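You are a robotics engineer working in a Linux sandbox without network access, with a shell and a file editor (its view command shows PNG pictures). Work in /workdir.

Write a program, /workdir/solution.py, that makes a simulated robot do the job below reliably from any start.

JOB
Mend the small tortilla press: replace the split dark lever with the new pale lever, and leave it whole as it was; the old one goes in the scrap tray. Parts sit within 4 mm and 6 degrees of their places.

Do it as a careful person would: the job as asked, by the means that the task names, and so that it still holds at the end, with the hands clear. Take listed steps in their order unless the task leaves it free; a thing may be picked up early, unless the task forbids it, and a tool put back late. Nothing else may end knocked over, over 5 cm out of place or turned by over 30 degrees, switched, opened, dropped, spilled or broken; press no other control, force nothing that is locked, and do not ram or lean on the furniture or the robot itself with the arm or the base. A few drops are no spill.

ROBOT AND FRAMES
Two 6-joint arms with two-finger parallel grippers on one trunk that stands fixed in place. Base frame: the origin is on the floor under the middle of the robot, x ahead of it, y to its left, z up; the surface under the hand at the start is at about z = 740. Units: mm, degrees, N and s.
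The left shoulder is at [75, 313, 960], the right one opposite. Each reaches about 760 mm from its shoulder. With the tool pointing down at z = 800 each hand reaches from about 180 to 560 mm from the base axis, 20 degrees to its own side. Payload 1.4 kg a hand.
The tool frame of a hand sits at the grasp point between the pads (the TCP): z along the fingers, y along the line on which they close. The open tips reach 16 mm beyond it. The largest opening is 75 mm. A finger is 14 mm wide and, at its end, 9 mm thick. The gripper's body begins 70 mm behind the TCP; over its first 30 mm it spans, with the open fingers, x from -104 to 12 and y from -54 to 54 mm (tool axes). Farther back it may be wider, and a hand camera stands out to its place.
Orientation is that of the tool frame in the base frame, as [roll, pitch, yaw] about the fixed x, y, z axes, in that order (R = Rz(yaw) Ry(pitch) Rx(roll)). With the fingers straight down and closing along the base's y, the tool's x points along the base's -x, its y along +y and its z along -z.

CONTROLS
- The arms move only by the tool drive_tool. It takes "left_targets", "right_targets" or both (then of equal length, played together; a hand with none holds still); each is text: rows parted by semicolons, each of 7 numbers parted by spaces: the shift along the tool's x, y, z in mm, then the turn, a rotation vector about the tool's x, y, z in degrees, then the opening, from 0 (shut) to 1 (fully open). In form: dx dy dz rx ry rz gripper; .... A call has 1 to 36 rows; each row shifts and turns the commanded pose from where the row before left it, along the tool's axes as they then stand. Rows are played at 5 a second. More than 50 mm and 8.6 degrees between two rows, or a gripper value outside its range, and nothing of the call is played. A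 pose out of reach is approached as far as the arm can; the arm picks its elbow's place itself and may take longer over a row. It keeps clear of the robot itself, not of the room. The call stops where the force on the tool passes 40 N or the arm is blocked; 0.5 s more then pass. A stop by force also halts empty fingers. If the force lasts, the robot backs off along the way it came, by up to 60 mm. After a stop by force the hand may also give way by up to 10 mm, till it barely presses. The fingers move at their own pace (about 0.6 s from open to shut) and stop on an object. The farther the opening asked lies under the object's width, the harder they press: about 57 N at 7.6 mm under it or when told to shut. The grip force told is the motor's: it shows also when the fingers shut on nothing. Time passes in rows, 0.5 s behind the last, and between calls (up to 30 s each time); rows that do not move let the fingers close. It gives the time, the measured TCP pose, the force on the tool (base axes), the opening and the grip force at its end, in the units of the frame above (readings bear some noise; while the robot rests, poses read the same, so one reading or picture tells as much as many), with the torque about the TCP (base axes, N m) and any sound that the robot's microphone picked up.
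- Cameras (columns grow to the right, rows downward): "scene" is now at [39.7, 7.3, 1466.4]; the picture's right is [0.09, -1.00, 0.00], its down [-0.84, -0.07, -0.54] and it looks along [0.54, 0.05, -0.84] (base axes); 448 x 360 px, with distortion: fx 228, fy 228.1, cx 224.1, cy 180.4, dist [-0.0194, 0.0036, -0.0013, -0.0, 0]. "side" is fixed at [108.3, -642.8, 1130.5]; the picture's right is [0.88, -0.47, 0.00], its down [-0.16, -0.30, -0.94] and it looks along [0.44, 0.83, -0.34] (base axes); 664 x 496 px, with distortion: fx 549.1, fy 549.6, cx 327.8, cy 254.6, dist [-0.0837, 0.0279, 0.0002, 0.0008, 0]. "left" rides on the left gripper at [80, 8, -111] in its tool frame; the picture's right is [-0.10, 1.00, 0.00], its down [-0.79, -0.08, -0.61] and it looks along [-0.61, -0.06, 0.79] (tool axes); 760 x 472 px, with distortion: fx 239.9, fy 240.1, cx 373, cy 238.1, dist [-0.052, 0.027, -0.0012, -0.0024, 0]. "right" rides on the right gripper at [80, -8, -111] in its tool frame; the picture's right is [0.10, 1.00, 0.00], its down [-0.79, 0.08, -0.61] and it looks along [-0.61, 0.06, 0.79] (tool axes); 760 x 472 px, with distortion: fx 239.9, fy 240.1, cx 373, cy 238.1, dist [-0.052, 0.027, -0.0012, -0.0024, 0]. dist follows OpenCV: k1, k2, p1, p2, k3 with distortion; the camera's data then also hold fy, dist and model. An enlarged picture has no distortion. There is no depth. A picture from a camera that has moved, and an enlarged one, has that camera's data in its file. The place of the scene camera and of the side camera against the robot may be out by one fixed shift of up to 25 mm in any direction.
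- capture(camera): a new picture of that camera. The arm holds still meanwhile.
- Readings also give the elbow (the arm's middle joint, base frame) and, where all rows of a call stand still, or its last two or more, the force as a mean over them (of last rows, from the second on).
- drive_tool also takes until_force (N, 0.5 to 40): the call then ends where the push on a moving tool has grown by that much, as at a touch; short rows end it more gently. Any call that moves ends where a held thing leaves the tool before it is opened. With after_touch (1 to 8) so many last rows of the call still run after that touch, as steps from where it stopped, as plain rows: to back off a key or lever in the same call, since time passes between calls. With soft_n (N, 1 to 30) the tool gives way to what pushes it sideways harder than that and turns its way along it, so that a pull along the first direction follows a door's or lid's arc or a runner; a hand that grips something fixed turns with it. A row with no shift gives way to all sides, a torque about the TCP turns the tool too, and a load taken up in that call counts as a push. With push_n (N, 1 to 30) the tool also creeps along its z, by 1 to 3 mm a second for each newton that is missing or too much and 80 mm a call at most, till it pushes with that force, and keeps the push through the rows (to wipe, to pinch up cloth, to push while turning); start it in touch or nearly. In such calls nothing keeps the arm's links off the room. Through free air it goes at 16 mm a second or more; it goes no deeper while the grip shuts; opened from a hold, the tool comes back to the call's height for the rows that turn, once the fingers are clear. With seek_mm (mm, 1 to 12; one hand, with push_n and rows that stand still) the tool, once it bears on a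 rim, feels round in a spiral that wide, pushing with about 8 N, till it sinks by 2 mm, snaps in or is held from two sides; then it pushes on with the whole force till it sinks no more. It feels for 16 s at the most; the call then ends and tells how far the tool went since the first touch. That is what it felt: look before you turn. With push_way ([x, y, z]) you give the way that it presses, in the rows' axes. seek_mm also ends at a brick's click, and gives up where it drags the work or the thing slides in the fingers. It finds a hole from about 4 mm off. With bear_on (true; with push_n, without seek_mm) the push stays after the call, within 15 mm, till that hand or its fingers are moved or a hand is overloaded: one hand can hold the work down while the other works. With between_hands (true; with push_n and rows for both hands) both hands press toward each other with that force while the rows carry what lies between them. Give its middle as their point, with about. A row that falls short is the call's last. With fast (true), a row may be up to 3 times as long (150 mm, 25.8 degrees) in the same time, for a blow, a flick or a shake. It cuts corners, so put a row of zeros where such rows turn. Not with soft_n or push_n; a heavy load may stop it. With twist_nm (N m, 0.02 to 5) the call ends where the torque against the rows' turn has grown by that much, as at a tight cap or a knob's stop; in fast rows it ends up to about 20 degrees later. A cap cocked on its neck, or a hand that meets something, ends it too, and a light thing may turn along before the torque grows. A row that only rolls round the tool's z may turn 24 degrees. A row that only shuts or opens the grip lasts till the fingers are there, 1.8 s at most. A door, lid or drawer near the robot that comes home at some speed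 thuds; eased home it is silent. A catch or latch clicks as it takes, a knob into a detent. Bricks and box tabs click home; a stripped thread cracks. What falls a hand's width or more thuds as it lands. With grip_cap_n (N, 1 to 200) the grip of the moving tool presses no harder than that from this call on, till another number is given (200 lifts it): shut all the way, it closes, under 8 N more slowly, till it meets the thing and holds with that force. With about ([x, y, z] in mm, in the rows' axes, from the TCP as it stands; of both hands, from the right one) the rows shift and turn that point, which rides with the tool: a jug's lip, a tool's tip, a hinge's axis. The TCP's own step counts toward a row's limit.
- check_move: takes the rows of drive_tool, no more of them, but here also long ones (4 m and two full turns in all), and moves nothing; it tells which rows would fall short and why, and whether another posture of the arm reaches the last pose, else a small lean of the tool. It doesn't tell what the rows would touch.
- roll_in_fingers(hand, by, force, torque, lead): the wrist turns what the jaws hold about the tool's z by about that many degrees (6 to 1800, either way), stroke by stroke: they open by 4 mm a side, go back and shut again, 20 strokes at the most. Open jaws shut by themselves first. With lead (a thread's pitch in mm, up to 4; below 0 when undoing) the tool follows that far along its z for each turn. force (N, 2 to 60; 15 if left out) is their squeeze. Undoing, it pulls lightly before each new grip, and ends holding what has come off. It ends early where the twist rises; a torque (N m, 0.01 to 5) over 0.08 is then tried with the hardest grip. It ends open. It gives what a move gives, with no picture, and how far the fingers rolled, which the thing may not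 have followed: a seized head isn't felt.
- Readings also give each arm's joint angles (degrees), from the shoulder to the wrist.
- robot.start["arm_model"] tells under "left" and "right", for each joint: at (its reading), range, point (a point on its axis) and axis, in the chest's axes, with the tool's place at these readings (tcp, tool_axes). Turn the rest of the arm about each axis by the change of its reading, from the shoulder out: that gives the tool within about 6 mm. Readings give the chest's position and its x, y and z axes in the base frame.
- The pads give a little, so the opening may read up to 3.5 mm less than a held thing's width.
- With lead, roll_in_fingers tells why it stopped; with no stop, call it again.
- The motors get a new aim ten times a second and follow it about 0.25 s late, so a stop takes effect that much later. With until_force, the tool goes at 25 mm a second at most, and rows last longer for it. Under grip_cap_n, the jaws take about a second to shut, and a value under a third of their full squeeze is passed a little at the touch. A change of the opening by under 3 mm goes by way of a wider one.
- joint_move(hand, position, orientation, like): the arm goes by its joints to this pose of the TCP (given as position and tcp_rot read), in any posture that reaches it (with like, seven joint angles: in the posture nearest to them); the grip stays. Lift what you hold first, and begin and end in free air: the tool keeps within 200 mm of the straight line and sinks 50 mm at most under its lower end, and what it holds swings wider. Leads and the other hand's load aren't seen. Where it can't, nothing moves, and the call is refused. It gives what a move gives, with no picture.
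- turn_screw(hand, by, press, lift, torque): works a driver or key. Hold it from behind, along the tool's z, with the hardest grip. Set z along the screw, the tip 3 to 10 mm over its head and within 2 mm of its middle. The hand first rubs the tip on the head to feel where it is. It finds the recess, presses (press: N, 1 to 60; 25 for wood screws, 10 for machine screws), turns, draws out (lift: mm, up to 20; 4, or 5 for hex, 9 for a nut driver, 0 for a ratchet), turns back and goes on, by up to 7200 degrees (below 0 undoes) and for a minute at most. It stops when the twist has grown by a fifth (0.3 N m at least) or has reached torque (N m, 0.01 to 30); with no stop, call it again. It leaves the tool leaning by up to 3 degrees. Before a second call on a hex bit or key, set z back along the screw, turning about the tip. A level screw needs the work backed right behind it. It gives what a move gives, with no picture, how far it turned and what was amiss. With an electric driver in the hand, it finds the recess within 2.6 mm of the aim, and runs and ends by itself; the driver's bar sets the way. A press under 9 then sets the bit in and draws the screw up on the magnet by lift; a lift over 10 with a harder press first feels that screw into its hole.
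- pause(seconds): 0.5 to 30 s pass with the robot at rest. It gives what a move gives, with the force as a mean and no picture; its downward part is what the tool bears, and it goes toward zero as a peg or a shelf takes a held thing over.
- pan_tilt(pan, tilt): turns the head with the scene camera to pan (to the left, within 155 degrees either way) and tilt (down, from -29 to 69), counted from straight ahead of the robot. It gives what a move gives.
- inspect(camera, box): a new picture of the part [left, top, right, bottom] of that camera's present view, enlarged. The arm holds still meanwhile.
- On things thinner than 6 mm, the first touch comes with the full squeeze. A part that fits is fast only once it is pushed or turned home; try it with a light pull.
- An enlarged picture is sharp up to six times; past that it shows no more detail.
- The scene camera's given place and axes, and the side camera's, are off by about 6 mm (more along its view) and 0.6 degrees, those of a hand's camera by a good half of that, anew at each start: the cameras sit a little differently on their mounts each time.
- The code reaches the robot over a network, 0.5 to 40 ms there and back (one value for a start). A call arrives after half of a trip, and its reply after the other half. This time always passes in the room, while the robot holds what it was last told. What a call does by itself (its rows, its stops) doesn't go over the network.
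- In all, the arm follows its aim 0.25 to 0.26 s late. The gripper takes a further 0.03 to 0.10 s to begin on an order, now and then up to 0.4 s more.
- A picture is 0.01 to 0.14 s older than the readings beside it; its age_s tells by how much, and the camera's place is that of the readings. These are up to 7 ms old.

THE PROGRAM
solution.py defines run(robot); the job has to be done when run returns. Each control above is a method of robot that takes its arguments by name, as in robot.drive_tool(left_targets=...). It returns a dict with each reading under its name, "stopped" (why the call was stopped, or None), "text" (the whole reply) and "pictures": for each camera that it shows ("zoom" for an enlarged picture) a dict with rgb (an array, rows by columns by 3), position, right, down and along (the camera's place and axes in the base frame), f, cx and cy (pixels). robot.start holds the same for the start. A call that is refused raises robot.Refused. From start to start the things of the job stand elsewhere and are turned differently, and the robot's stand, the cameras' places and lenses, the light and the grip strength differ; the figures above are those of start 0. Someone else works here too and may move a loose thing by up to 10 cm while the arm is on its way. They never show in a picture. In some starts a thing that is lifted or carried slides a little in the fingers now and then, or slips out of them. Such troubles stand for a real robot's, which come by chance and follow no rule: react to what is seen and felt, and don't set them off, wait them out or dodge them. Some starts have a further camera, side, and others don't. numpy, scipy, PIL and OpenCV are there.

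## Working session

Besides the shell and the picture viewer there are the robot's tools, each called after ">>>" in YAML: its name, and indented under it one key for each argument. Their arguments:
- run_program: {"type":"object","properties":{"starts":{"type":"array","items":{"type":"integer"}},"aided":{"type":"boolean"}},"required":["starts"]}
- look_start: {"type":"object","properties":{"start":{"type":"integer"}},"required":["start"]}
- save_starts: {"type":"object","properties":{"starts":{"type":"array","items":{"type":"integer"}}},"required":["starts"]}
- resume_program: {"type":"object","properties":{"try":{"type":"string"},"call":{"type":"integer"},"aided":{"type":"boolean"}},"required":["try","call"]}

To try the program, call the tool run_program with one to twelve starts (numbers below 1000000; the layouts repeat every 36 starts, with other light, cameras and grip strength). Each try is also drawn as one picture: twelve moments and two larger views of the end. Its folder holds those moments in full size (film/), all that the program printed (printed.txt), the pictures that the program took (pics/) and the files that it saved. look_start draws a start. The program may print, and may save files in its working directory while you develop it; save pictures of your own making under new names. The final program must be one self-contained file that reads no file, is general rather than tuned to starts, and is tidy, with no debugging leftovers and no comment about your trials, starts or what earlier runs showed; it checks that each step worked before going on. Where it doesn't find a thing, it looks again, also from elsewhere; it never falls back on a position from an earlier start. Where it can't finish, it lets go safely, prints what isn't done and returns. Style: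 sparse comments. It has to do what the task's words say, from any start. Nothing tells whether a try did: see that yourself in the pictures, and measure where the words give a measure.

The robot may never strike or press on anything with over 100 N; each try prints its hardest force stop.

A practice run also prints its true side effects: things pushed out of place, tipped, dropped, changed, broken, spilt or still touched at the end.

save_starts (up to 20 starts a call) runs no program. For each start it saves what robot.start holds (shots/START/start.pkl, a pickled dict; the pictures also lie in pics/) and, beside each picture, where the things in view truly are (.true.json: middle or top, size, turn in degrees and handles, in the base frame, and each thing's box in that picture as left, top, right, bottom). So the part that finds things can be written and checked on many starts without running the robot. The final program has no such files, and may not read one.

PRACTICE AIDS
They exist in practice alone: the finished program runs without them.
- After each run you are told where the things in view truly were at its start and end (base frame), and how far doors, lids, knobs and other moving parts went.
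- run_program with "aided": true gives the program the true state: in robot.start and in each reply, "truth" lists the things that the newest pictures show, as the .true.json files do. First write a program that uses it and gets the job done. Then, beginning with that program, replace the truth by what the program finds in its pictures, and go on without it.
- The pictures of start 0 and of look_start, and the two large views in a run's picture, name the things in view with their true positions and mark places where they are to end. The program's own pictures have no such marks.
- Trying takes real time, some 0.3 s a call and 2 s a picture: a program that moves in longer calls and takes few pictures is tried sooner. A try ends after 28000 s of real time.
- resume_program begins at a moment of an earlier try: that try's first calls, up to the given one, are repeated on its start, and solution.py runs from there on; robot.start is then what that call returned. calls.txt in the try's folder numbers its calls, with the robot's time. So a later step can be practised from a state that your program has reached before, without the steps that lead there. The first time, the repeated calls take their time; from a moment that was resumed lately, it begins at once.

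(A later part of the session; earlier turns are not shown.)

```bash
cd /workdir/dev; cat room.py plan.py
```

```text
from arm import *


# ---------------------------------------------------------------- the room

WORDS = {"press": "press", "tray": "scrap tray", "old": "dark lever", "new": "pale lever", "pin": "pin"}
HEIGHT = {"press": TABLE + PIVOT_HEIGHT, "tray": TABLE, "old": TABLE + 14, "new": TABLE + 14}
REGION = np.stack(np.meshgrid(np.arange(150.0, 800, 5), np.arange(-460.0, 440, 5), [TABLE], indexing="ij"), -1)[:, :, 0]


UNDERSIDE = np.array([[[x, y, 0] for y in (-7, 7)] for x in np.arange(-9.0, 282, 5)])


def levelled(name, T, height, eye):
    """The pose laid level with its middle at that height on the same line of sight."""
    middle = BODIES[name].middle
    ray = apply(T, middle) - eye
    return about(Z, heading(T[:, 0]), eye + ray * (height - eye[2]) / ray[2]) @ frame(-middle)


class Room:
    """Where things are, as last seen."""

    def __init__(self, robot):
        self.robot = robot
        self.at = {"robot": frame(), "table": frame()}
        robot.pan_tilt(pan=0, tilt=60)
        self.lens = self.table_colour = self.top = None

    def things(self):
        return {name: T for name, T in self.at.items() if name in WORDS}

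    def clearance(self, poses, balls, without=()):
        return np.min([BODIES[name].gap(inv(T) @ poses, balls) for name, T in self.at.items() if name not in without], 0)

    def inside_table(self, points):
        """How far each point is within the table's edge."""
        inward = unit(np.roll(self.top, -1, 0) - self.top)[:, ::-1] * [-1, 1]
        return ((points[..., None, :2] - self.top) * inward).sum(-1).min(-1)

    def on_press(self, name):
        return inv(self.at["press"]) @ self.at[name]

    def in_slot(self, name):
        return name in self.at and bool((np.abs(self.on_press(name)[:3, 3]) < [25, 8, 12]).all())

    def in_tray(self, name):
        ends = apply(inv(self.at["tray"]) @ self.at[name], LEVER_SPINE[[0, -1]])
        return bool((np.abs(ends) < [178, 50, 32]).all())

    def move(self, name, T):
        if name == "press" and name in self.at:
            for rider in ["pin"] + [lever for lever in ("old", "new") if self.in_slot(lever)]:
                self.at[rider] = T @ self.on_press(rider)
        self.at[name] = T

    def look(self, points, margin):
        if self.lens is None:
            self.lens = self.robot.capture(camera="scene")["pictures"]["scene"]
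        box = Lens(self.lens, camera_pose(self.lens)).box(points, margin)
        picture = self.robot.inspect(camera="scene", box=box)["pictures"]["zoom"]
        if self.table_colour is None:
            self.table_colour = table_colour(picture)
        return View(picture, camera_pose(picture), self.table_colour)

    def find_table(self, view):
        bare = cv2.morphologyEx(np.uint8(view.odds_at("table", REGION) > 0.6), cv2.MORPH_OPEN, np.ones((3, 3))) > 0
        wide = bare.sum(1) > 44
        if not wide.any():
            raise Trouble("the table isn't to be seen")
        bare[:wide.argmax()] = False
        self.top = cv2.convexHull(REGION[bare][:, :2].astype(np.float32))[:, 0].astype(float)
        white = (view.odds_at("leaflet", REGION) > 0.7) & (self.inside_table(REGION) > 15)
        white = cv2.morphologyEx(np.uint8(white), cv2.MORPH_OPEN, np.ones((1, 25))) > 0
        foot = REGION[white.argmax(0), np.arange(white.shape[1]), :2][white.any(0)]
        if len(foot) > 30:
            dx, dy, x, y = cv2.fitLine(foot.astype(np.float32), cv2.DIST_L1, 0, 0.01, 0.01)[:, 0]
            middle = (foot[0, 1] + foot[-1, 1]) / 2
            self.at["leaflet"] = (about(Z, -np.degrees(np.arctan(dx / dy)), (x + (middle - y) * dx / dy, middle, TABLE))
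                                  @ about(Y, 25))

    def rest(self, name, poses):
        """Lets a lever down from level poses till it bears on the table, the press or the tray."""
        if BODIES[name] is not LEVER:
            return poses
        points = spread(poses, UNDERSIDE.reshape(-1, 3))
        floor = np.full(points.shape[:2], TABLE)
        for support in ("press", "tray"):
            x, y, _ = apply(inv(self.at[support]), points).transpose(2, 0, 1)
            for box in BODIES[support].shapes:
                over = (x > box.lo[0] - 1) & (x < box.hi[0] + 1) & (y > box.lo[1] - 1) & (y < box.hi[1] + 1)
                floor = np.maximum(floor, over * (box.hi[2] + self.at[support][2, 3]))
        floor, dips = floor.reshape(len(poses), -1, 2).max(2), np.arange(-30, 31, 1.5)
        heights = np.array([(floor + slope * (UNDERSIDE[:, 0, 0] - BALANCE)).max(1) for slope in np.tan(np.radians(dips))])
        lift = heights.min(0) + 14 - poses[:, 2, 3]
        return poses @ about(Y, dips[heights.argmin(0)], X * BALANCE + np.outer(lift, Z)) @ frame(-X * BALANCE)

    def fit(self, view, name, guess):
        """A thing's pose near a guess, and the shares of its contour and its colour that agree with the picture."""
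        middle = BODIES[name].middle
        others = {"old": guess, "pin": guess} if name == "press" else {"press": self.at["press"]}
        T, share = locate(view, name, guess, grid((24, 3), (9, 3), 0, 0, 0, (4, 2)), [15, 15, 10, 0.5, 0.5, 4], others, 1)
        height = apply(guess, middle)[2] if BODIES[name] is LEVER else HEIGHT[name] + middle[2]
        rested = self.rest(name, levelled(name, T, height, view.pose[:3, 3])[None])[0]
        afloat = max(abs(apply(rested, middle)[2] - height) - 6, 0)
        return rested, share - afloat / 100, colour_match(view, name, T[None], 0.7)[0]

    def hunt(self, view, name, near=None):
        """Looks for a thing anywhere on the table, or within reach of a pose. A lever may also lie on things."""
        middle = BODIES[name].middle
        spots = REGION[::2, ::2].reshape(-1, 3) + Z * (HEIGHT[name] + middle[2] - TABLE)
        spots = spots[self.inside_table(spots) > 0]
        if near is not None:
            spots = spots[np.linalg.norm(spots - apply(near, middle), axis=1) < 150]
        lever = BODIES[name] is LEVER
        guesses, fits = [self.at[known] for known in [name] + ["press"] * lever if known in self.at], []
        for up in (0, 40, 78) if lever else (0,):
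            guesses += list(search(view, name, spots + Z * up, self.rest, 6))
            fits += [self.fit(view, name, guess) for guess in guesses[len(fits):]]
            T, share, match = max(fits, key=lambda fit: fit[1] + fit[2])
            if share + match > 1.2 and T[2, 3] < HEIGHT[name] + 10:
                break
        if share < 0.4 or match < 0.35:
            raise Trouble(f"the {WORDS[name]} isn't to be seen")
        return T

    def survey(self):
        view = self.look(REGION[[0, 0, -1, -1], [0, -1, 0, -1]] + X * 10, 0)
        if self.top is None:
            self.find_table(view)
        view.hide([[x, y, TABLE] for x in (0, self.top[:, 0].min()) for y in (-700, 700)])
        self.move("press", self.hunt(view, "press"))
        if "pin" not in self.at:
            self.at["pin"] = self.at["old"] = self.at["press"]
        self.at["tray"] = self.hunt(view, "tray")
        for name in ("old", "new"):
            if not self.in_slot(name):
                self.at[name] = self.hunt(view, name)
from room import *


# ---------------------------------------------------------------- planning

def lever_grips():
    """Tool poses in the lever's frame, and what each costs."""
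    poses, costs = [], []
    for x in (5, 62, 80, 120, 160, 190, 262):
        for toward in (0, 180):
            for pitch in (0, 10, 17, 24, 30, 35, 40, 45) if 60 < x < 170 else (0, 15, 30):
                T = grip((x, 0, 8), toward, pitch)
                if LEVER.distance(apply(T, [84, 0, -117])) > 29:
                    poses.append(T)
                    costs.append(abs(x - BALANCE) / 50 + abs(pitch - 20) / 40 + max(pitch - 30, 0) / 8)
    return np.array(poses), np.array(costs)


GRIPS, GRIP_COST = lever_grips()
ONLY_DRAGS = np.abs(GRIPS[:, 0, 3] - BALANCE) > 60
SEATING_COST = np.where(GRIPS[:, 0, 3] > 70, 7, 0.8 * (GRIPS[:, 0, 0] > 0))
AJAR, SNUG = 54.0, 38.0


def clearance(room, arm, poses, balls, without=()):
    return np.minimum(room.clearance(poses, balls, without), arm.trunk_gap(poses))


def gape(room, T):
    """The widest opening for which the fingers have room at T."""
    widths = np.linspace(AJAR, SNUG, 5)
    gaps = np.array([room.clearance(T, gripper_balls(width), ("old", "new", "pin", "table")) for width in widths])
    return widths[np.argmax(gaps >= min(6, gaps[-1] - 0.5))]


def grip_costs(room, arm, name, places):
    """For each place of the lever and each grip, how awkward it is; infinite where it can't be done."""
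    tools = places[:, None] @ GRIPS
    leeway = np.minimum(arm.leeway(tools), arm.leeway(frame(Z * 40) @ tools) + 4)
    gap = np.zeros(leeway.shape)
    gap[leeway > 3] = clearance(room, arm, tools[leeway > 3], gripper_balls(SNUG), (name, "table"))
    cost = (GRIP_COST + np.maximum(22 - leeway, 0) ** 2 / 60 + np.maximum(16 - gap, 0) ** 2 / 100
            + 2 * np.maximum(7 - leeway, 0) + np.maximum(5 - gap, 0))
    return np.where((leeway > 3) & (gap > -1), cost, np.inf)


def free_places(room, name):
    """Places on the table where the lever could be laid, and how cramped each is."""
    spots = REGION[::3, ::4].reshape(-1, 3) + Z * 14
    spots = spots[(room.inside_table(spots) > 30) & (room.clearance(frame(spots), np.zeros((1, 4)), (name, "table")) > 26)]
    places = (about(Z, np.arange(0, 360, 10.0), spots[:, None]) @ frame(-X * BALANCE)).reshape(-1, 4, 4)
    support = room.inside_table(spread(places, LEVER_SPINE[[2, 10]])).min(1)
    places, support = places[support > 16], support[support > 16]
    column = np.vstack([LEVER_BALLS + [0, 0, up, -1] for up in (0, 42, 84)])
    gap = room.clearance(places, column, (name, "table"))
    cramped = np.maximum(45 - gap, 0) ** 2 / 250 + np.maximum(45 - support, 0) ** 2 / 300
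    return places[gap > 12], cramped[gap > 12]


def at_slot(x, y, z, yaw=0.0):
    """The lever's pose on the press, by the middle of its square end."""
    return about(Z, yaw, (x, y, z)) @ frame(X * 16)


def slot_mouth(side):
    return at_slot(29, -4 * side, 3, 16 * side)


def open_sides(room):
    """The sides to which the lever's handle has room to swing on its way into the slot."""
    mouths = room.at["press"] @ [slot_mouth(-1), slot_mouth(1)]
    gaps = room.clearance(mouths, LEVER_BALLS, ("press", "pin", "new", "table"))
    return np.array([-1, 1])[gaps >= min(20, gaps.max())]


def destination(room, arms, name):
    """Where the lever may end, and what each arm's grips cost there."""
    if name == "old":
        goals = room.at["tray"] @ about(Z, [0, 180], Z * 18) @ frame(-LEVER.middle)
        costs = np.array([grip_costs(room, arm, name, goals) for arm in arms])
    else:
        goals = room.at["press"][None]
        poses = goals @ [frame(), *map(slot_mouth, open_sides(room))]
        costs = np.array([grip_costs(room, arm, name, poses) for arm in arms])
        costs = np.maximum(costs[:, :1], costs[:, 1:].min(1, keepdims=True)) + SEATING_COST
    return goals, np.where(ONLY_DRAGS, np.inf, costs)


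def plan_move(room, arms, name):
    """The arm, grip and place for the lever's next move: to a goal, or to where a new grip can take it on."""
    take = np.array([grip_costs(room, arm, name, room.at[name][None]) for arm in arms])
    goals, give = destination(room, arms, name)
    cost, places = take + give, goals
    if cost.min() > 5:
        stops, cramped = free_places(room, name)
        there = np.array([grip_costs(room, arm, name, stops) for arm in arms])
        onward = (there + give.min(1, keepdims=True)).min((0, 2))
        freed = np.minimum(onward, there[..., ~ONLY_DRAGS].min((0, 2)) + give.min() + 4)
        way = np.linalg.norm(spread(stops, LEVER_SPINE) - apply(room.at[name], LEVER_SPINE), axis=2).mean(1)
        later = np.where(ONLY_DRAGS, np.where(way < 70, freed + 4, np.inf)[:, None], onward[:, None])
        cost = np.concatenate([cost, take + there + later + (cramped + way / 300 + 2)[:, None]], 1)
        places = np.concatenate([goals, stops])
    if not np.isfinite(cost.min()):
        raise Trouble(f"no way found to move the {WORDS[name]}")
    a, p, g = np.unravel_index(cost.argmin(), cost.shape)
    return arms[a], GRIPS[g], places[p], "goal" if p < len(goals) else "drag" if ONLY_DRAGS[g] else "relay"


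def inward(arm, T):
    return unit((BASE[arm.hand] - T[:3, 3]) * [1, 1, 0])


def vantage(room, arm, T, back, up):
    """The reachable, clear pose nearest to T drawn back toward its camera's side and raised."""
    changes = grid((60, 20), (60, 20), (45, 15), 0, 0, 0)[:, :3]
    changes = changes[(changes[:, 1] >= 0) & (changes[:, 2] >= -0.35 * up)]
    poses = frame((changes + [back, 0, up]) @ [unit(T[:3, 0] * [1, 1, 0]), inward(arm, T), Z]) @ T
    cost = (np.linalg.norm(changes * [1, 1.5, 1], axis=1) + 30 * np.maximum(6 - arm.leeway(poses), 0)
            + 20 * np.maximum(12 - clearance(room, arm, poses, arm.balls()), 0))
    return poses[cost.argmin()]


def blur(arm, poses, marks):
    """For each pose of the hand and each mark, how far off and how flat the camera sees it."""
    cameras = poses @ arm.mount
    rays = marks - cameras[:, None, :3, 3]
    right, down = np.moveaxis(unit(rays @ cameras[:, :3, :3])[..., :2], -1, 0)
    ledge = ROBOT_EDGE + arm.origin - cameras[:, None, :3, 3]
    seen = ((np.abs(right) < 0.72) & (down > -0.55) & (down < np.where(np.abs(right) > 0.5, 0.1, -0.12))
            & ((ledge[..., 0] < -10) | (ledge[..., 0] * rays[..., 2] > ledge[..., 2] * (rays[..., 0] - 15))))
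    return np.where(seen, (rays ** 2).sum(2) / np.maximum(-rays[..., 2], 1), 1200)


def easiest(room, arm, poses, cost):
    return poses[np.argmin(cost + 40 * np.maximum(8 - arm.leeway(poses), 0)
                           + 30 * np.maximum(16 - clearance(room, arm, poses, arm.balls()), 0))]


def viewpoint(room, arm, T, marks):
    """A pose above T from which the hand's camera looks steeply down on one of the marks."""
    changes = grid((160, 40), (80, 40), (35, 35), 0, (15, 15), (60, 30))
    way = unit(T[:3, 0] * [1, 1, 0])
    places = T[:3, 3] + (changes[:, :3] + Z * 90) @ [way, np.cross(Z, way), Z]
    poses = about(Z, changes[:, 5], places) @ frame(ORIGIN, T[:3, :3]) @ about(Y, changes[:, 4])
    return easiest(room, arm, poses, 0.25 * blur(arm, poses, marks).min(1) + 0.7 * np.abs(changes[:, 3:]).sum(1)
                   + 0.5 * np.linalg.norm(places - T[:3, 3], axis=1))


def pivot_viewpoint(room, arm, out):
    """A pose from which the hand's camera looks down on the lever's end and on the pin, that far out."""
    changes = grid((60, 20), (20, 20), (20, 20), (15, 15), (30, 15), (75, 15))
    cameras = changes[:, :3] + [-45, -25 - 0.6 * out, 173]
    poses = (room.at["press"] @ about(Z, changes[:, 5], cameras) @ grip(ORIGIN, 0)
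             @ frame(ORIGIN, turn(changes[:, 3:] * [1, 1, 0])) @ frame(-arm.mount[:3, 3]))
    marks = apply(room.at["press"], [[-16, 0, 14], [0, -50 - out, 0]])
    return easiest(room, arm, poses, blur(arm, poses, marks).max(1) / 3 + np.abs(changes) @ [0.6, 1, 0.8, 1.5, 1, 0.4])


def route(room, arm, goal):
    """Joint positions to pass so that the gripper and its load keep clear of things."""
    def detours(T):
        q = arm.joints_for(frame([up * Z + back * inward(arm, T) for up in (0, 30, 70, 120) for back in (0, 50, 120)]) @ T)
        return q[((q > LOW + 1) & (q < HIGH - 1)).all(1)]

    end = arm.joints_for(goal)
    if np.isnan(end).any():
        raise Trouble(f"a place is out of the {arm.hand} hand's reach")
    ways = np.array([[arm.q, a, b, end] for a in [arm.q, *detours(arm.pose)] for b in [end, *detours(goal)]])
    samples = np.concatenate([np.linspace(ways[:, i], ways[:, i + 1], n, axis=1) for i, n in enumerate((6, 22, 6))], 1)
    gaps = clearance(room, arm, arm.pose_at(samples), arm.balls())
    steps = np.abs(np.diff(samples, axis=1) * JOINT_PACE).max(2)
    best = (steps * (1 + np.maximum(28 - gaps[:, 1:], 0) ** 2 / 40 + 100 * (gaps[:, 1:] < 2))).sum(1).argmin()
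    if gaps[best].min() < min(2, gaps[best, 0] - 1, gaps[best, -1] - 1):
        raise Trouble(f"no clear way for the {arm.hand} hand")
    return ways[best, 1:]
```

```bash
cd /workdir/dev; cat arm.py vision.py
```

```text
from kin import *
from vision import *


# ---------------------------------------------------------------- arms

OPEN = 75.0
JOINT_LEVER = np.array([7.0, 7.5, 5.0, 4.2, 3.0, 1.2])  # mm at the fingers for one degree
JOINT_PACE = np.array([1.3, 1.3, 1.0, 1.0, 1.0, 0.7])
JOINT_PLAY = np.array([0.18, 0.06, 0.06, 0.03, 0.11, 0.07])
JOINT_SETS = np.unpackbits(np.arange(1, 64, dtype=np.uint8)[:, None], axis=1)[:, 2:]


class Trouble(Exception):
    pass


def gripper_balls(width):
    """Balls (x, y, z, radius) that fill the gripper."""
    finger = np.array([[0, 4, 11, 6], [0, 4, -2, 6], [-19, 4, -6, 6], [0, 5, -17, 8], [-39, 7, -27, 11],
                       [-6, 9, -44, 14], [-58, 8, -52, 15]]) + [0, width / 2, 0, 0]
    half = np.vstack([finger, [[x, 36, -88, 23] for x in (-86, -46, -6)]])
    both = np.stack([half, half * [1, -1, 1, 1]], 1).reshape(-1, 4)
    return np.vstack([both, [[45, 0, -108, 16], [84, 0, -117, 24], [-44, 0, -145, 42]]])


class Arm:
    """Poses are true ones, in the room. The wrist's bias and a shift carry the readings over to them."""

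    def __init__(self, robot, hand):
        self.robot, self.hand, self.q = robot, hand, np.zeros(6)
        self.note(robot.start)
        self.aim, self.opening = self.read, OPEN
        self.bias, self.shift, self.origin = np.zeros(6), np.zeros(3), np.zeros(3)
        self.lens = robot.start["pictures"][hand]
        self.mount = inv(self.read) @ camera_pose(self.lens)
        self.drag = np.ones((2, 6))
        self.table_colour = None
        self.load, self.hold = None, None

    def note(self, reply):
        self.read = frame(reply[self.hand + "_position"],
                          Rotation.from_euler("xyz", reply[self.hand + "_tcp_rot"], degrees=True).as_matrix())
        motors = joints(self.hand, self.read)
        self.q = np.clip(self.q, motors - JOINT_PLAY, motors + JOINT_PLAY)
        self.width = reply[self.hand + "_gripper_width"]

    def pose_at(self, q):
        return frame(self.shift) @ tool_at(self.hand, q + self.bias)

    @property
    def pose(self):
        return self.pose_at(self.q)

    def learn_pose(self, T):
        dip, yaw, roll = np.degrees(wrist_angles(np.radians(self.q[0]), T))
        self.bias[3:] = wrap([dip + 90 - self.q[1] - self.q[2], yaw, roll] - self.q[3:])
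        self.shift = self.shift + T[:3, 3] - self.pose[:3, 3]

    def joints_for(self, T):
        return joints(self.hand, frame(-self.shift) @ T) - self.bias

    def leeway(self, T):
        """Degrees left to the nearest joint limit, fewer for a stretched elbow; negative out of reach."""
        q = self.joints_for(T)
        return np.nan_to_num(np.minimum((q - LOW) * [1, 1, 0.6, 1, 1, 1], HIGH - q).min(-1), nan=-99.0)

    def trunk_gap(self, T):
        """How far the hand is from where the robot holds it back to protect itself."""
        return BODIES["robot"].gap(tool_at(self.hand, np.nan_to_num(self.joints_for(T))), gripper_balls(OPEN)[-9:]) - 5

    def friction(self, q, way):
        """How far each joint's aim must lead for it to move that way."""
        reach = norm(apply(tool_at(self.hand, q), WRIST)[:2] - BASE[self.hand][:2])
        usual = np.array([[0.55, 0.0035 * reach, 0.95, 1.15, 1.05, 0.8],
                          [0.55, max(0.8, 0.0072 * reach - 0.7), 1.3, 1.35, 1.05, 0.8]]) * self.drag
        return way * np.where(way > 0, usual[0], usual[1])

    def send(self, aims, hold=0, **options):
        rows = []
        for q in aims:
            T = tool_at(self.hand, np.clip(q, LOW, HIGH))
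            whole = inv(self.aim) @ T
            for left in range(int(max(norm(whole[:3, 3]) / 45, norm(turn_of(whole)) / 8)) + 1, 0, -1):
                step = inv(self.aim) @ T
                rows.append(np.round(np.r_[step[:3, 3], turn_of(step)] / left, 3))
                self.aim = self.aim @ frame(rows[-1][:3], turn(rows[-1][3:]))
        rows += [np.zeros(6)] * hold
        for i in range(0, len(rows), 36):
            text = ";".join(" ".join(f"{v:.3f}" for v in (*row, self.opening / OPEN)) for row in rows[i:i + 36])
            reply = self.robot.drive_tool(**{self.hand + "_targets": text}, **options)
            self.note(reply)
            if reply["stopped"] or any("out of reach" in key for key in reply):
                self.aim = self.read
                raise Trouble(f"the {self.hand} arm fell short: {reply['stopped'] or 'out of reach'}")

    def lead(self, aims, way, turned, hold=1):
        """Plays joint aims, and learns the friction of the joints that moved on from where they last turned."""
        self.q = turned
        self.send(aims, hold)
        lag, usual = aims[-1] - self.q, self.friction(self.q, way)
        for j in np.flatnonzero(way * (self.q - turned) > 0.12):
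            gain, side = np.clip(lag[j] / usual[j], 0.55, 1.45) ** 0.4, int(way[j] < 0)
            self.drag[side, j] = np.clip(self.drag[side, j] * gain, 0.4, 1.9)

    def follow(self, path, hold=1):
        """Runs through joint positions with each aim leading by its joint's friction."""
        if np.isnan(path).any():
            raise Trouble(f"a move is out of the {self.hand} hand's reach")
        anchor, turned, way, aims = self.q, self.q, np.zeros(6), []
        for i, q in enumerate(path):
            ahead = path[min(i + 2, len(path) - 1)] - anchor
            moving = np.abs(ahead) * JOINT_LEVER > 0.35
            turned = np.where(moving & (ahead * way < 0), anchor, turned)
            way = np.where(moving, np.sign(ahead), way)
            anchor = np.where(moving, q, anchor)
            aims.append(q + self.friction(q, way))
        self.lead(aims, way, turned, hold)

    def glide(self, *poses, step=12.0):
        """Straight lines from pose to pose."""
        path = []
        for a, b in zip((self.pose,) + poses, poses):
            shift, spin = b[:3, 3] - a[:3, 3], turn_of(inv(a) @ b)
            n = int(max(norm(shift), 4 * norm(spin)) / step) + 1
            s = np.arange(1, n + 1)[:, None] / n
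            path.extend(self.joints_for(frame(a[:3, 3] + shift * s, a[:3, :3] @ turn(spin * s))))
        self.follow(np.array(path))

    def swing(self, corners, step=4.0):
        """Straight lines in the joints from corner to corner, through free air."""
        path = []
        for a, b in zip([self.q, *corners], corners):
            n = int(np.ceil(np.abs((b - a) * JOINT_PACE).max() / step))
            path.extend(np.linspace(a, b, n + 1)[1:])
        self.follow(np.array(path + [corners[-1]]), hold=2)

    def offset(self, T, q):
        D = inv(T) @ self.pose_at(q)
        return np.r_[D[:3, 3], 1.2 * turn_of(D)]

    def miss(self, T):
        return norm(self.offset(T, self.q))

    def correction(self, T):
        """The joint steps that best make up the way to T, sparing joints whose jerk would outweigh their help."""
        off = self.offset(T, self.q)
        J = np.column_stack([self.offset(T, q) - off for q in self.q + 0.1 * np.eye(6)]) / 0.1 * JOINT_SETS[:, None]
        steps = -np.linalg.solve(J.swapaxes(1, 2) @ J + 0.4 * np.eye(6), (off @ J)[..., None])
        left = ((J @ steps)[..., 0] + off) ** 2 + 0.12 ** 2 * (J ** 2).sum(2)
        return steps[left.sum(1).argmin(), :, 0]

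    def settle(self, T, within=0.8, tries=12):
        """Creeps up on a pose close by: a joint that sticks is led a little farther each time."""
        for attempt in range(tries):
            if self.miss(T) < within * 1.12 ** attempt:
                break
            step, last = self.correction(T), joints(self.hand, self.aim)
            way = np.sign(step)
            usual = np.abs(self.friction(self.q, way))
            aim = self.q + step + way * np.clip(way * (last - self.q) + 0.05, 0.85 * usual, usual + 0.9)
            aim = np.where(way, aim, joints(self.hand, self.read))
            self.lead([(last + aim) / 2, aim], way, self.q)
        self.relax()

    def relax(self):
        self.send([joints(self.hand, self.read)])

    def fingers(self, opening, **options):
        self.opening = opening
        self.send([], hold=3, **options)

    def balls(self):
        balls = gripper_balls(self.opening if self.load is None else self.width)
        if self.load is None:
            return balls
        return np.vstack([balls, np.c_[apply(self.hold, LEVER_SPINE), LEVER_BALLS[:, 3] + 1]])

    def look(self, points=None, margin=12.0):
        """A picture from the hand, enlarged onto the points if some are given."""
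        camera = self.pose @ self.mount
        if points is None:
            picture = self.robot.capture(camera=self.hand)["pictures"][self.hand]
        else:
            box = Lens(self.lens, camera).box(points, margin)
            picture = self.robot.inspect(camera=self.hand, box=box)["pictures"]["zoom"]
        if self.table_colour is None:
            self.table_colour = table_colour(picture)
        view = View(picture, camera, self.table_colour)
        view.hide_gripper(self.pose, self.width)
        view.hide_behind(ROBOT_EDGE + self.origin)
        return view

    def learn_mount(self):
        box = Lens(self.lens, self.mount).box(np.vstack([FINGER_OUTLINE + Y * s * self.width / 2 for s in (-1, 1)]), 18)
        picture = self.robot.inspect(camera=self.hand, box=box)["pictures"]["zoom"]
        error, share = mount_error(View(picture, self.mount, ORIGIN), self.width)
        if share < 0.5:
            raise Trouble(f"the {self.hand} camera doesn't show its fingers")
        self.mount = frame(error) @ self.mount
from shapes import *


# ---------------------------------------------------------------- pictures

FINGER_OUTLINE = np.array([[-29.7, 0, -18], [-18.5, 0, 0], [-10.3, 0, 10], [-4.4, 0, 16], [8.2, 0, 16],
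                           [5, 3.8, 15], [6, 4.9, 4], [7, 6, -8], [7, 10.3, -20], [7, 14.8, -30]])
FINGER_HULL = np.vstack([FINGER_OUTLINE, [[-60, 0, -50], [8, 22, -45], [8, 23, -68], [8, 0, -68]]])
PALM_HULL = np.array([[x, y, z] for x, z in ((-30, -50), (8, -70), (5, -110), (-15, -170)) for y in (-50, 50)])

# Colours as log(red / green), log(green / blue) and log(green), each less the table's.
COLOURS = {"table": (0, -0.04, -0.25), "new": (-0.07, -0.41, 0.1), "old": (-0.02, -0.52, -0.65),
           "press": (0.15, -0.35, -0.6), "tray": (-0.23, -0.74, -0.4), "pin": (0.8, -0.58, -0.85),
           "leaflet": (-0.2, -0.7, 0.45)}
COLOUR_SPREAD = np.array([0.07, 0.1, 0.35], np.float32)


def camera_pose(picture):
    u, _, v = np.linalg.svd(np.column_stack([picture["right"], picture["down"], picture["along"]]))
    return frame(picture["position"], u @ v)


def colour_of(rgb, dark=3):
    red, green, blue = cv2.split(np.log(cv2.GaussianBlur(rgb.astype(np.float32), (0, 0), 0.8) + dark))
    return np.dstack([red - green, green - blue, green])


def table_colour(picture):
    colour = colour_of(picture["rgb"])
    yellow = colour[..., 1] - np.abs(colour[..., 0] - 0.28)
    return np.median(colour[yellow >= 0.75 * np.percentile(yellow, 98)], axis=0)


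class Lens:
    def __init__(self, picture, pose):
        self.pose, self.dist = pose, picture.get("dist")
        self.focus = np.array([picture["f"], picture.get("fy", picture["f"])])
        self.centre = np.array([picture["cx"], picture["cy"]])
        self.size = np.array(picture["rgb"].shape[1::-1])

    def project(self, points):
        local = apply(inv(self.pose), points)
        q = np.clip(local[..., :2] / np.maximum(local[..., 2:], 1), -4, 4)
        if self.dist is not None:
            k1, k2, p1, p2, _ = self.dist
            x, y = q[..., 0], q[..., 1]
            r2 = np.minimum(x * x + y * y, 4)
            k = 1 + k1 * r2 + k2 * r2 * r2
            q = np.stack([x * k + 2 * p1 * x * y + p2 * (r2 + 2 * x * x),
                          y * k + 2 * p2 * x * y + p1 * (r2 + 2 * y * y)], -1)
        return q * self.focus + self.centre

    def scale(self, point):
        return self.focus[0] / max(apply(inv(self.pose), point)[2], 30)

    def box(self, points, margin):
        """The part of the picture to enlarge so that it shows the points."""
        pixels = np.clip(self.project(points), 0, self.size)
        pad = margin * self.scale(np.mean(points, 0))
        lo, hi = pixels.min(0) - pad, pixels.max(0) + pad
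        half = self.size / 2 * np.clip(((hi - lo) / self.size).max(), 1 / 6, 0.95)
        middle = np.clip((lo + hi) / 2, half, self.size - half)
        return [int(round(v)) for v in (*(middle - half), *(middle + half))]


class View(Lens):
    def __init__(self, picture, pose, table):
        super().__init__(picture, pose)
        self.rgb = picture["rgb"]
        self.tones = colour_of(self.rgb, 12) * np.float32([1, 0.7, 0.35])
        colour = colour_of(self.rgb) - table
        odds = {name: (1 + (((colour - np.float32(c)) / COLOUR_SPREAD) ** 2).sum(2) / 6) ** -5
                for name, c in COLOURS.items()}
        total = sum(odds.values()) + 1e-4
        self.odds = {name: np.float32(o / total) for name, o in odds.items()}
        self.hidden = np.zeros(self.rgb.shape[:2], np.uint8)

    def sample(self, image, pixels):
        at = pixels.reshape(len(pixels), -1, 2).astype(np.float32)
        got = [cv2.remap(image, at[i:i + 30000], None, cv2.INTER_LINEAR, borderMode=cv2.BORDER_REPLICATE)
               for i in range(0, len(at), 30000)]
        return np.concatenate(got).reshape(pixels.shape[:-1] + image.shape[2:])

    def shows(self, pixels):
        return ((pixels > 3) & (pixels < self.size - 4)).all(-1) & (self.sample(self.hidden, pixels) == 0)

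    def odds_at(self, name, points):
        pixels = self.project(points)
        return self.sample(self.odds[name], pixels) * self.shows(pixels)

    def hide(self, points, margin=1):
        corners = cv2.convexHull(self.project(points).astype(np.int32))
        cv2.fillConvexPoly(self.hidden, corners, 255)
        cv2.polylines(self.hidden, [corners], True, 255, margin)

    def hide_behind(self, edge):
        """Hides what lies behind a ledge that runs along y."""
        ahead, _, up = edge - self.pose[:3, 3]
        if ahead > 0:
            rays = (np.dstack(np.meshgrid(*map(np.arange, self.size))) - self.centre) / self.focus
            normal = np.array([-up, 0, ahead]) @ self.pose[:3, :3]
            self.hidden[rays @ normal[:2] < -normal[2]] = 255

    def hide_gripper(self, tool, width):
        for hull in [(FINGER_HULL + Y * width / 2) * [1, side, 1] for side in (-1, 1)] + [PALM_HULL]:
            self.hide(apply(tool, hull), int(self.focus[0] * 0.025) + 1)

    def across(self, points, tangents, outward=None):
        pixels = self.project(points)
        normals = unit(self.project(points + 0.3 * tangents) - pixels)[:, ::-1] * [1, -1]
        if outward is not None:
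            normals *= np.sign(((self.project(points + 0.3 * outward) - pixels) * normals).sum(1, keepdims=True))
        return pixels, normals

    def edge_near(self, pixels, normals, reach, name=None):
        """Offset along each normal to the clearest edge close by, and that edge's contrast."""
        k = np.arange(-reach - 1, reach + 2)
        line = pixels[:, None] + k[None, :, None] * normals[:, None]
        side = (normals[:, ::-1] * [1, -1])[:, None]
        profile = sum(self.sample(self.tones, line + s * side) for s in (-1.5, 0, 1.5)) / 3
        slope, k = np.linalg.norm(profile[:, 2:] - profile[:, :-2], axis=2), k[1:-1]
        peak = (slope[:, 1:-1] >= slope[:, 2:]) & (slope[:, 1:-1] >= slope[:, :-2])
        merit = slope[:, 1:-1] * peak * np.exp(-0.8 * (k[1:-1] / reach) ** 2)
        if name:
            inner, outer = (self.sample(self.odds[name], line[:, 2:-2] + s * normals[:, None]) for s in (-3, 3))
            merit *= (0.15 + inner) * (1.3 - outer)
        rows, best = np.arange(len(pixels)), merit.argmax(1) + 1
        before, top, after = (slope[rows, best + i] for i in (-1, 0, 1))
        fine = np.clip(0.5 * (before - after) / (before - 2 * top + after - 1e-9), -1, 1)
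        return k[best] + fine, top * (merit.max(1) > 0)

    def contour(self, name, T, others):
        eye = self.pose[:3, 3]
        p, t, n = BODIES[name].outline(apply(inv(T), eye))
        p, t, n = apply(T, p), t @ T[:3, :3].T, n @ T[:3, :3].T
        keep = self.shows(self.project(p)) if len(p) else np.zeros(0, bool)
        for other, at in others.items():
            if other != name:
                keep &= ~BODIES[other].hides(apply(inv(at), eye), apply(inv(at), p + 0.5 * n))
        return p[keep], t[keep], n[keep]


def nudge(T, centre, x):
    return T @ frame(centre + x[..., :3], turn(x[..., 3:])) @ frame(-centre)


def solve_step(J, offsets, contrast, reach, prior, so_far):
    step = np.zeros(J.shape[1])
    for _ in range(5):
        weight = np.clip(contrast / 0.08, 0, 1) / (1 + ((offsets - J @ step) / (0.3 * reach)) ** 2) ** 2
        step = np.linalg.solve(J.T @ (J * weight[:, None]) + np.diag(prior + 0.02 * reach),
                               J.T @ (weight * offsets) - prior * so_far)
    return step


def fair_weights(view, T, points, tangents):
    """Lets a long body's cross edges count nearly as much as its sides, as far as they are large in the picture."""
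    size = np.minimum(np.linalg.norm(view.project(points + tangents) - view.project(points), axis=1), 1.5)
    size /= np.percentile(size, 90) + 1e-9
    lengthwise = np.abs(tangents @ T[:3, 0]) > 0.9
    weights = size * np.where(lengthwise, 0.6 / max(size @ lengthwise, 8), 0.4 / max(size @ ~lengthwise, 12))
    return weights / weights.sum()


def refine(view, name, T, doubt, others, reaches=(6, 4, 2.5, 1.5, 1, 1), centre=None):
    """Fits a thing's contours to the picture's edges. doubt: mm and degrees along its own axes.

    Gives the pose and the share of its contour that lies on edges."""
    centre = BODIES[name].middle if centre is None else centre
    x, share = np.zeros(6), 0.0
    for reach in reaches:
        now = nudge(T, centre, x)
        p, t, n = view.contour(name, now, others)
        if len(p) < 12:
            return T, 0.0
        scale = view.scale(p.mean(0))
        reach = int(np.clip(round(reach * scale), 3, 40))
        pixels, normals = view.across(p, t, n)
        offsets, contrast = view.edge_near(pixels, normals, reach, name)
        moved = view.project(spread(nudge(T, centre, x + 0.01 * np.eye(6)), apply(inv(now), p)))
        J = ((moved - pixels) * normals).sum(2).T / 0.01
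        step = solve_step(J, offsets, contrast, reach, (12 + scale ** 2) / np.maximum(doubt, 1e-3) ** 2, x)
        x += step
        on_edge = np.clip(contrast / 0.05, 0, 1) * np.exp(-((offsets - J @ step) / (1 + 0.3 * scale)) ** 2)
        share = on_edge @ fair_weights(view, now, p, t)
    return nudge(T, centre, x), float(share)


def best_apart(score, points, apart, count):
    found = []
    for _ in range(count):
        found.append(score.argmax())
        score = np.where(np.linalg.norm(points - points[found[-1]], axis=2).mean(1) < apart, -9, score)
    return found


def stray(name, T, poses):
    """A small cost for lying away from T, which decides where the picture doesn't."""
    corners = BODIES[name].corners
    way = np.linalg.norm(spread(poses, corners) - apply(T, corners), axis=2).mean(1)
    return np.minimum(way / 120, 0.04) + way / 700


def sweep(view, name, T, poses, others, count):
    """The few among poses near T whose contours best follow the picture's edges and colours."""
    p, t, n = view.contour(name, T, others)
    if len(p) < 12:
        return [T]
    p, t, n = (a[::1 + len(p) // 160] for a in (p, t, n))
    _, normals = view.across(p, t, n)
    blur = max(1.0, 1.2 * view.scale(p.mean(0)))
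    soft = cv2.GaussianBlur(np.dstack([view.tones, view.odds[name]]), (0, 0), blur)
    moved = spread(poses, apply(inv(T), p))
    pixels = view.project(moved)
    step = view.sample(soft, pixels - 1.5 * blur * normals) - view.sample(soft, pixels + 1.5 * blur * normals)
    fit = np.minimum(np.linalg.norm(step[..., :3], axis=2) / 0.15, 1) + 1.5 * step[..., 3]
    score = np.where(view.shows(pixels), fit, 0.6) @ fair_weights(view, T, p, t) - 2 * stray(name, T, poses)
    return poses[best_apart(score, moved, 6, count)]


def grid(*spans):
    """All offsets with x, y, z, roll, pitch, yaw each within (limit, step), or 0."""
    axes = [np.arange(-(s[0] // s[1]), s[0] // s[1] + 1) * s[1] if s else [0.0] for s in spans]
    return np.stack(np.meshgrid(*axes), -1).reshape(-1, 6).astype(float)


def colour_match(view, name, poses, least=0.4):
    """How well the thing, at each pose, covers its colour and stands out. At least that share must be in view."""
    means = []
    for points in (BODIES[name].inside, *BODIES[name].around):
        pixels = view.project(spread(poses, points))
        seen = view.shows(pixels)
        means.append((view.sample(view.odds[name], pixels) * seen).sum(1) / np.maximum(seen.sum(1), least * len(points)))
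    return means[0] - 0.4 * np.mean(means[1:], 0) - 0.3 * np.max(means[1:], 0)


def locate(view, name, T, offsets, doubt, others, count=2, centre=None):
    centre = BODIES[name].middle if centre is None else centre
    starts = sweep(view, name, T, nudge(T, centre, offsets), others, count)
    poses, shares = map(np.array, zip(*(refine(view, name, start, doubt, others, centre=centre) for start in [T, *starts])))
    best = np.argmax(shares + colour_match(view, name, poses) - stray(name, T, poses))
    return poses[best], shares[best]


def search(view, name, spots, rest, count):
    """Likely poses of a thing whose middle is on one of the spots."""
    body = BODIES[name]
    likely = view.odds_at(name, spots[:, None] + np.array([ORIGIN, X, -X, Y, -Y]) * np.ptp(body.corners[:, 1]) / 4).mean(1)
    spots = spots[np.argsort(-likely)[:int(np.clip((likely > 0.33).sum(), 1, 900))]]
    poses = (about(Z, np.arange(0, 360, 6.0), spots[:, None]) @ frame(-body.middle)).reshape(-1, 4, 4)
    parts = [rest(name, part) for part in np.array_split(poses, 10)]
    poses, score = np.concatenate(parts), np.concatenate([colour_match(view, name, part, 0.7) for part in parts])
    return poses[best_apart(score, spread(poses, body.corners), 25, count)]


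def mount_error(view, width):
    """How far a hand camera sits from its nominal mount, from the outline of the fingers it sees."""
    corners = [(FINGER_OUTLINE + Y * width / 2) * [1, side, 1] for side in (-1, 1)]
    p = np.vstack([c[:-1] + u * np.diff(c, axis=0) for c in corners for u in (0.15, 0.4, 0.6, 0.85)])
    t = np.vstack([unit(np.diff(c, axis=0)) for c in corners for _ in range(4)])
    scale, fits = view.scale(ORIGIN), []
    for x in grid((8, 4), (6, 3), (5, 5), 0, 0, 0)[:, :3]:
        for reach in (4, 3, 2, 1.2, 0.8, 0.8):
            reach = max(3, round(reach * scale))
            pixels, normals = view.across(p - x, t)
            offsets, contrast = view.edge_near(pixels, normals, reach)
            J = ((view.project(p - x - 0.01 * np.eye(3)[:, None]) - pixels) * normals).sum(2).T / 0.01
            x = x + solve_step(J, offsets, contrast, reach, np.full(3, 0.02), x)
        fits.append((x, np.mean(np.clip(contrast / 0.05, 0, 1) * np.exp(-(offsets / (0.6 + 0.2 * scale)) ** 2))))
    return max(fits, key=lambda fit: fit[1])
```

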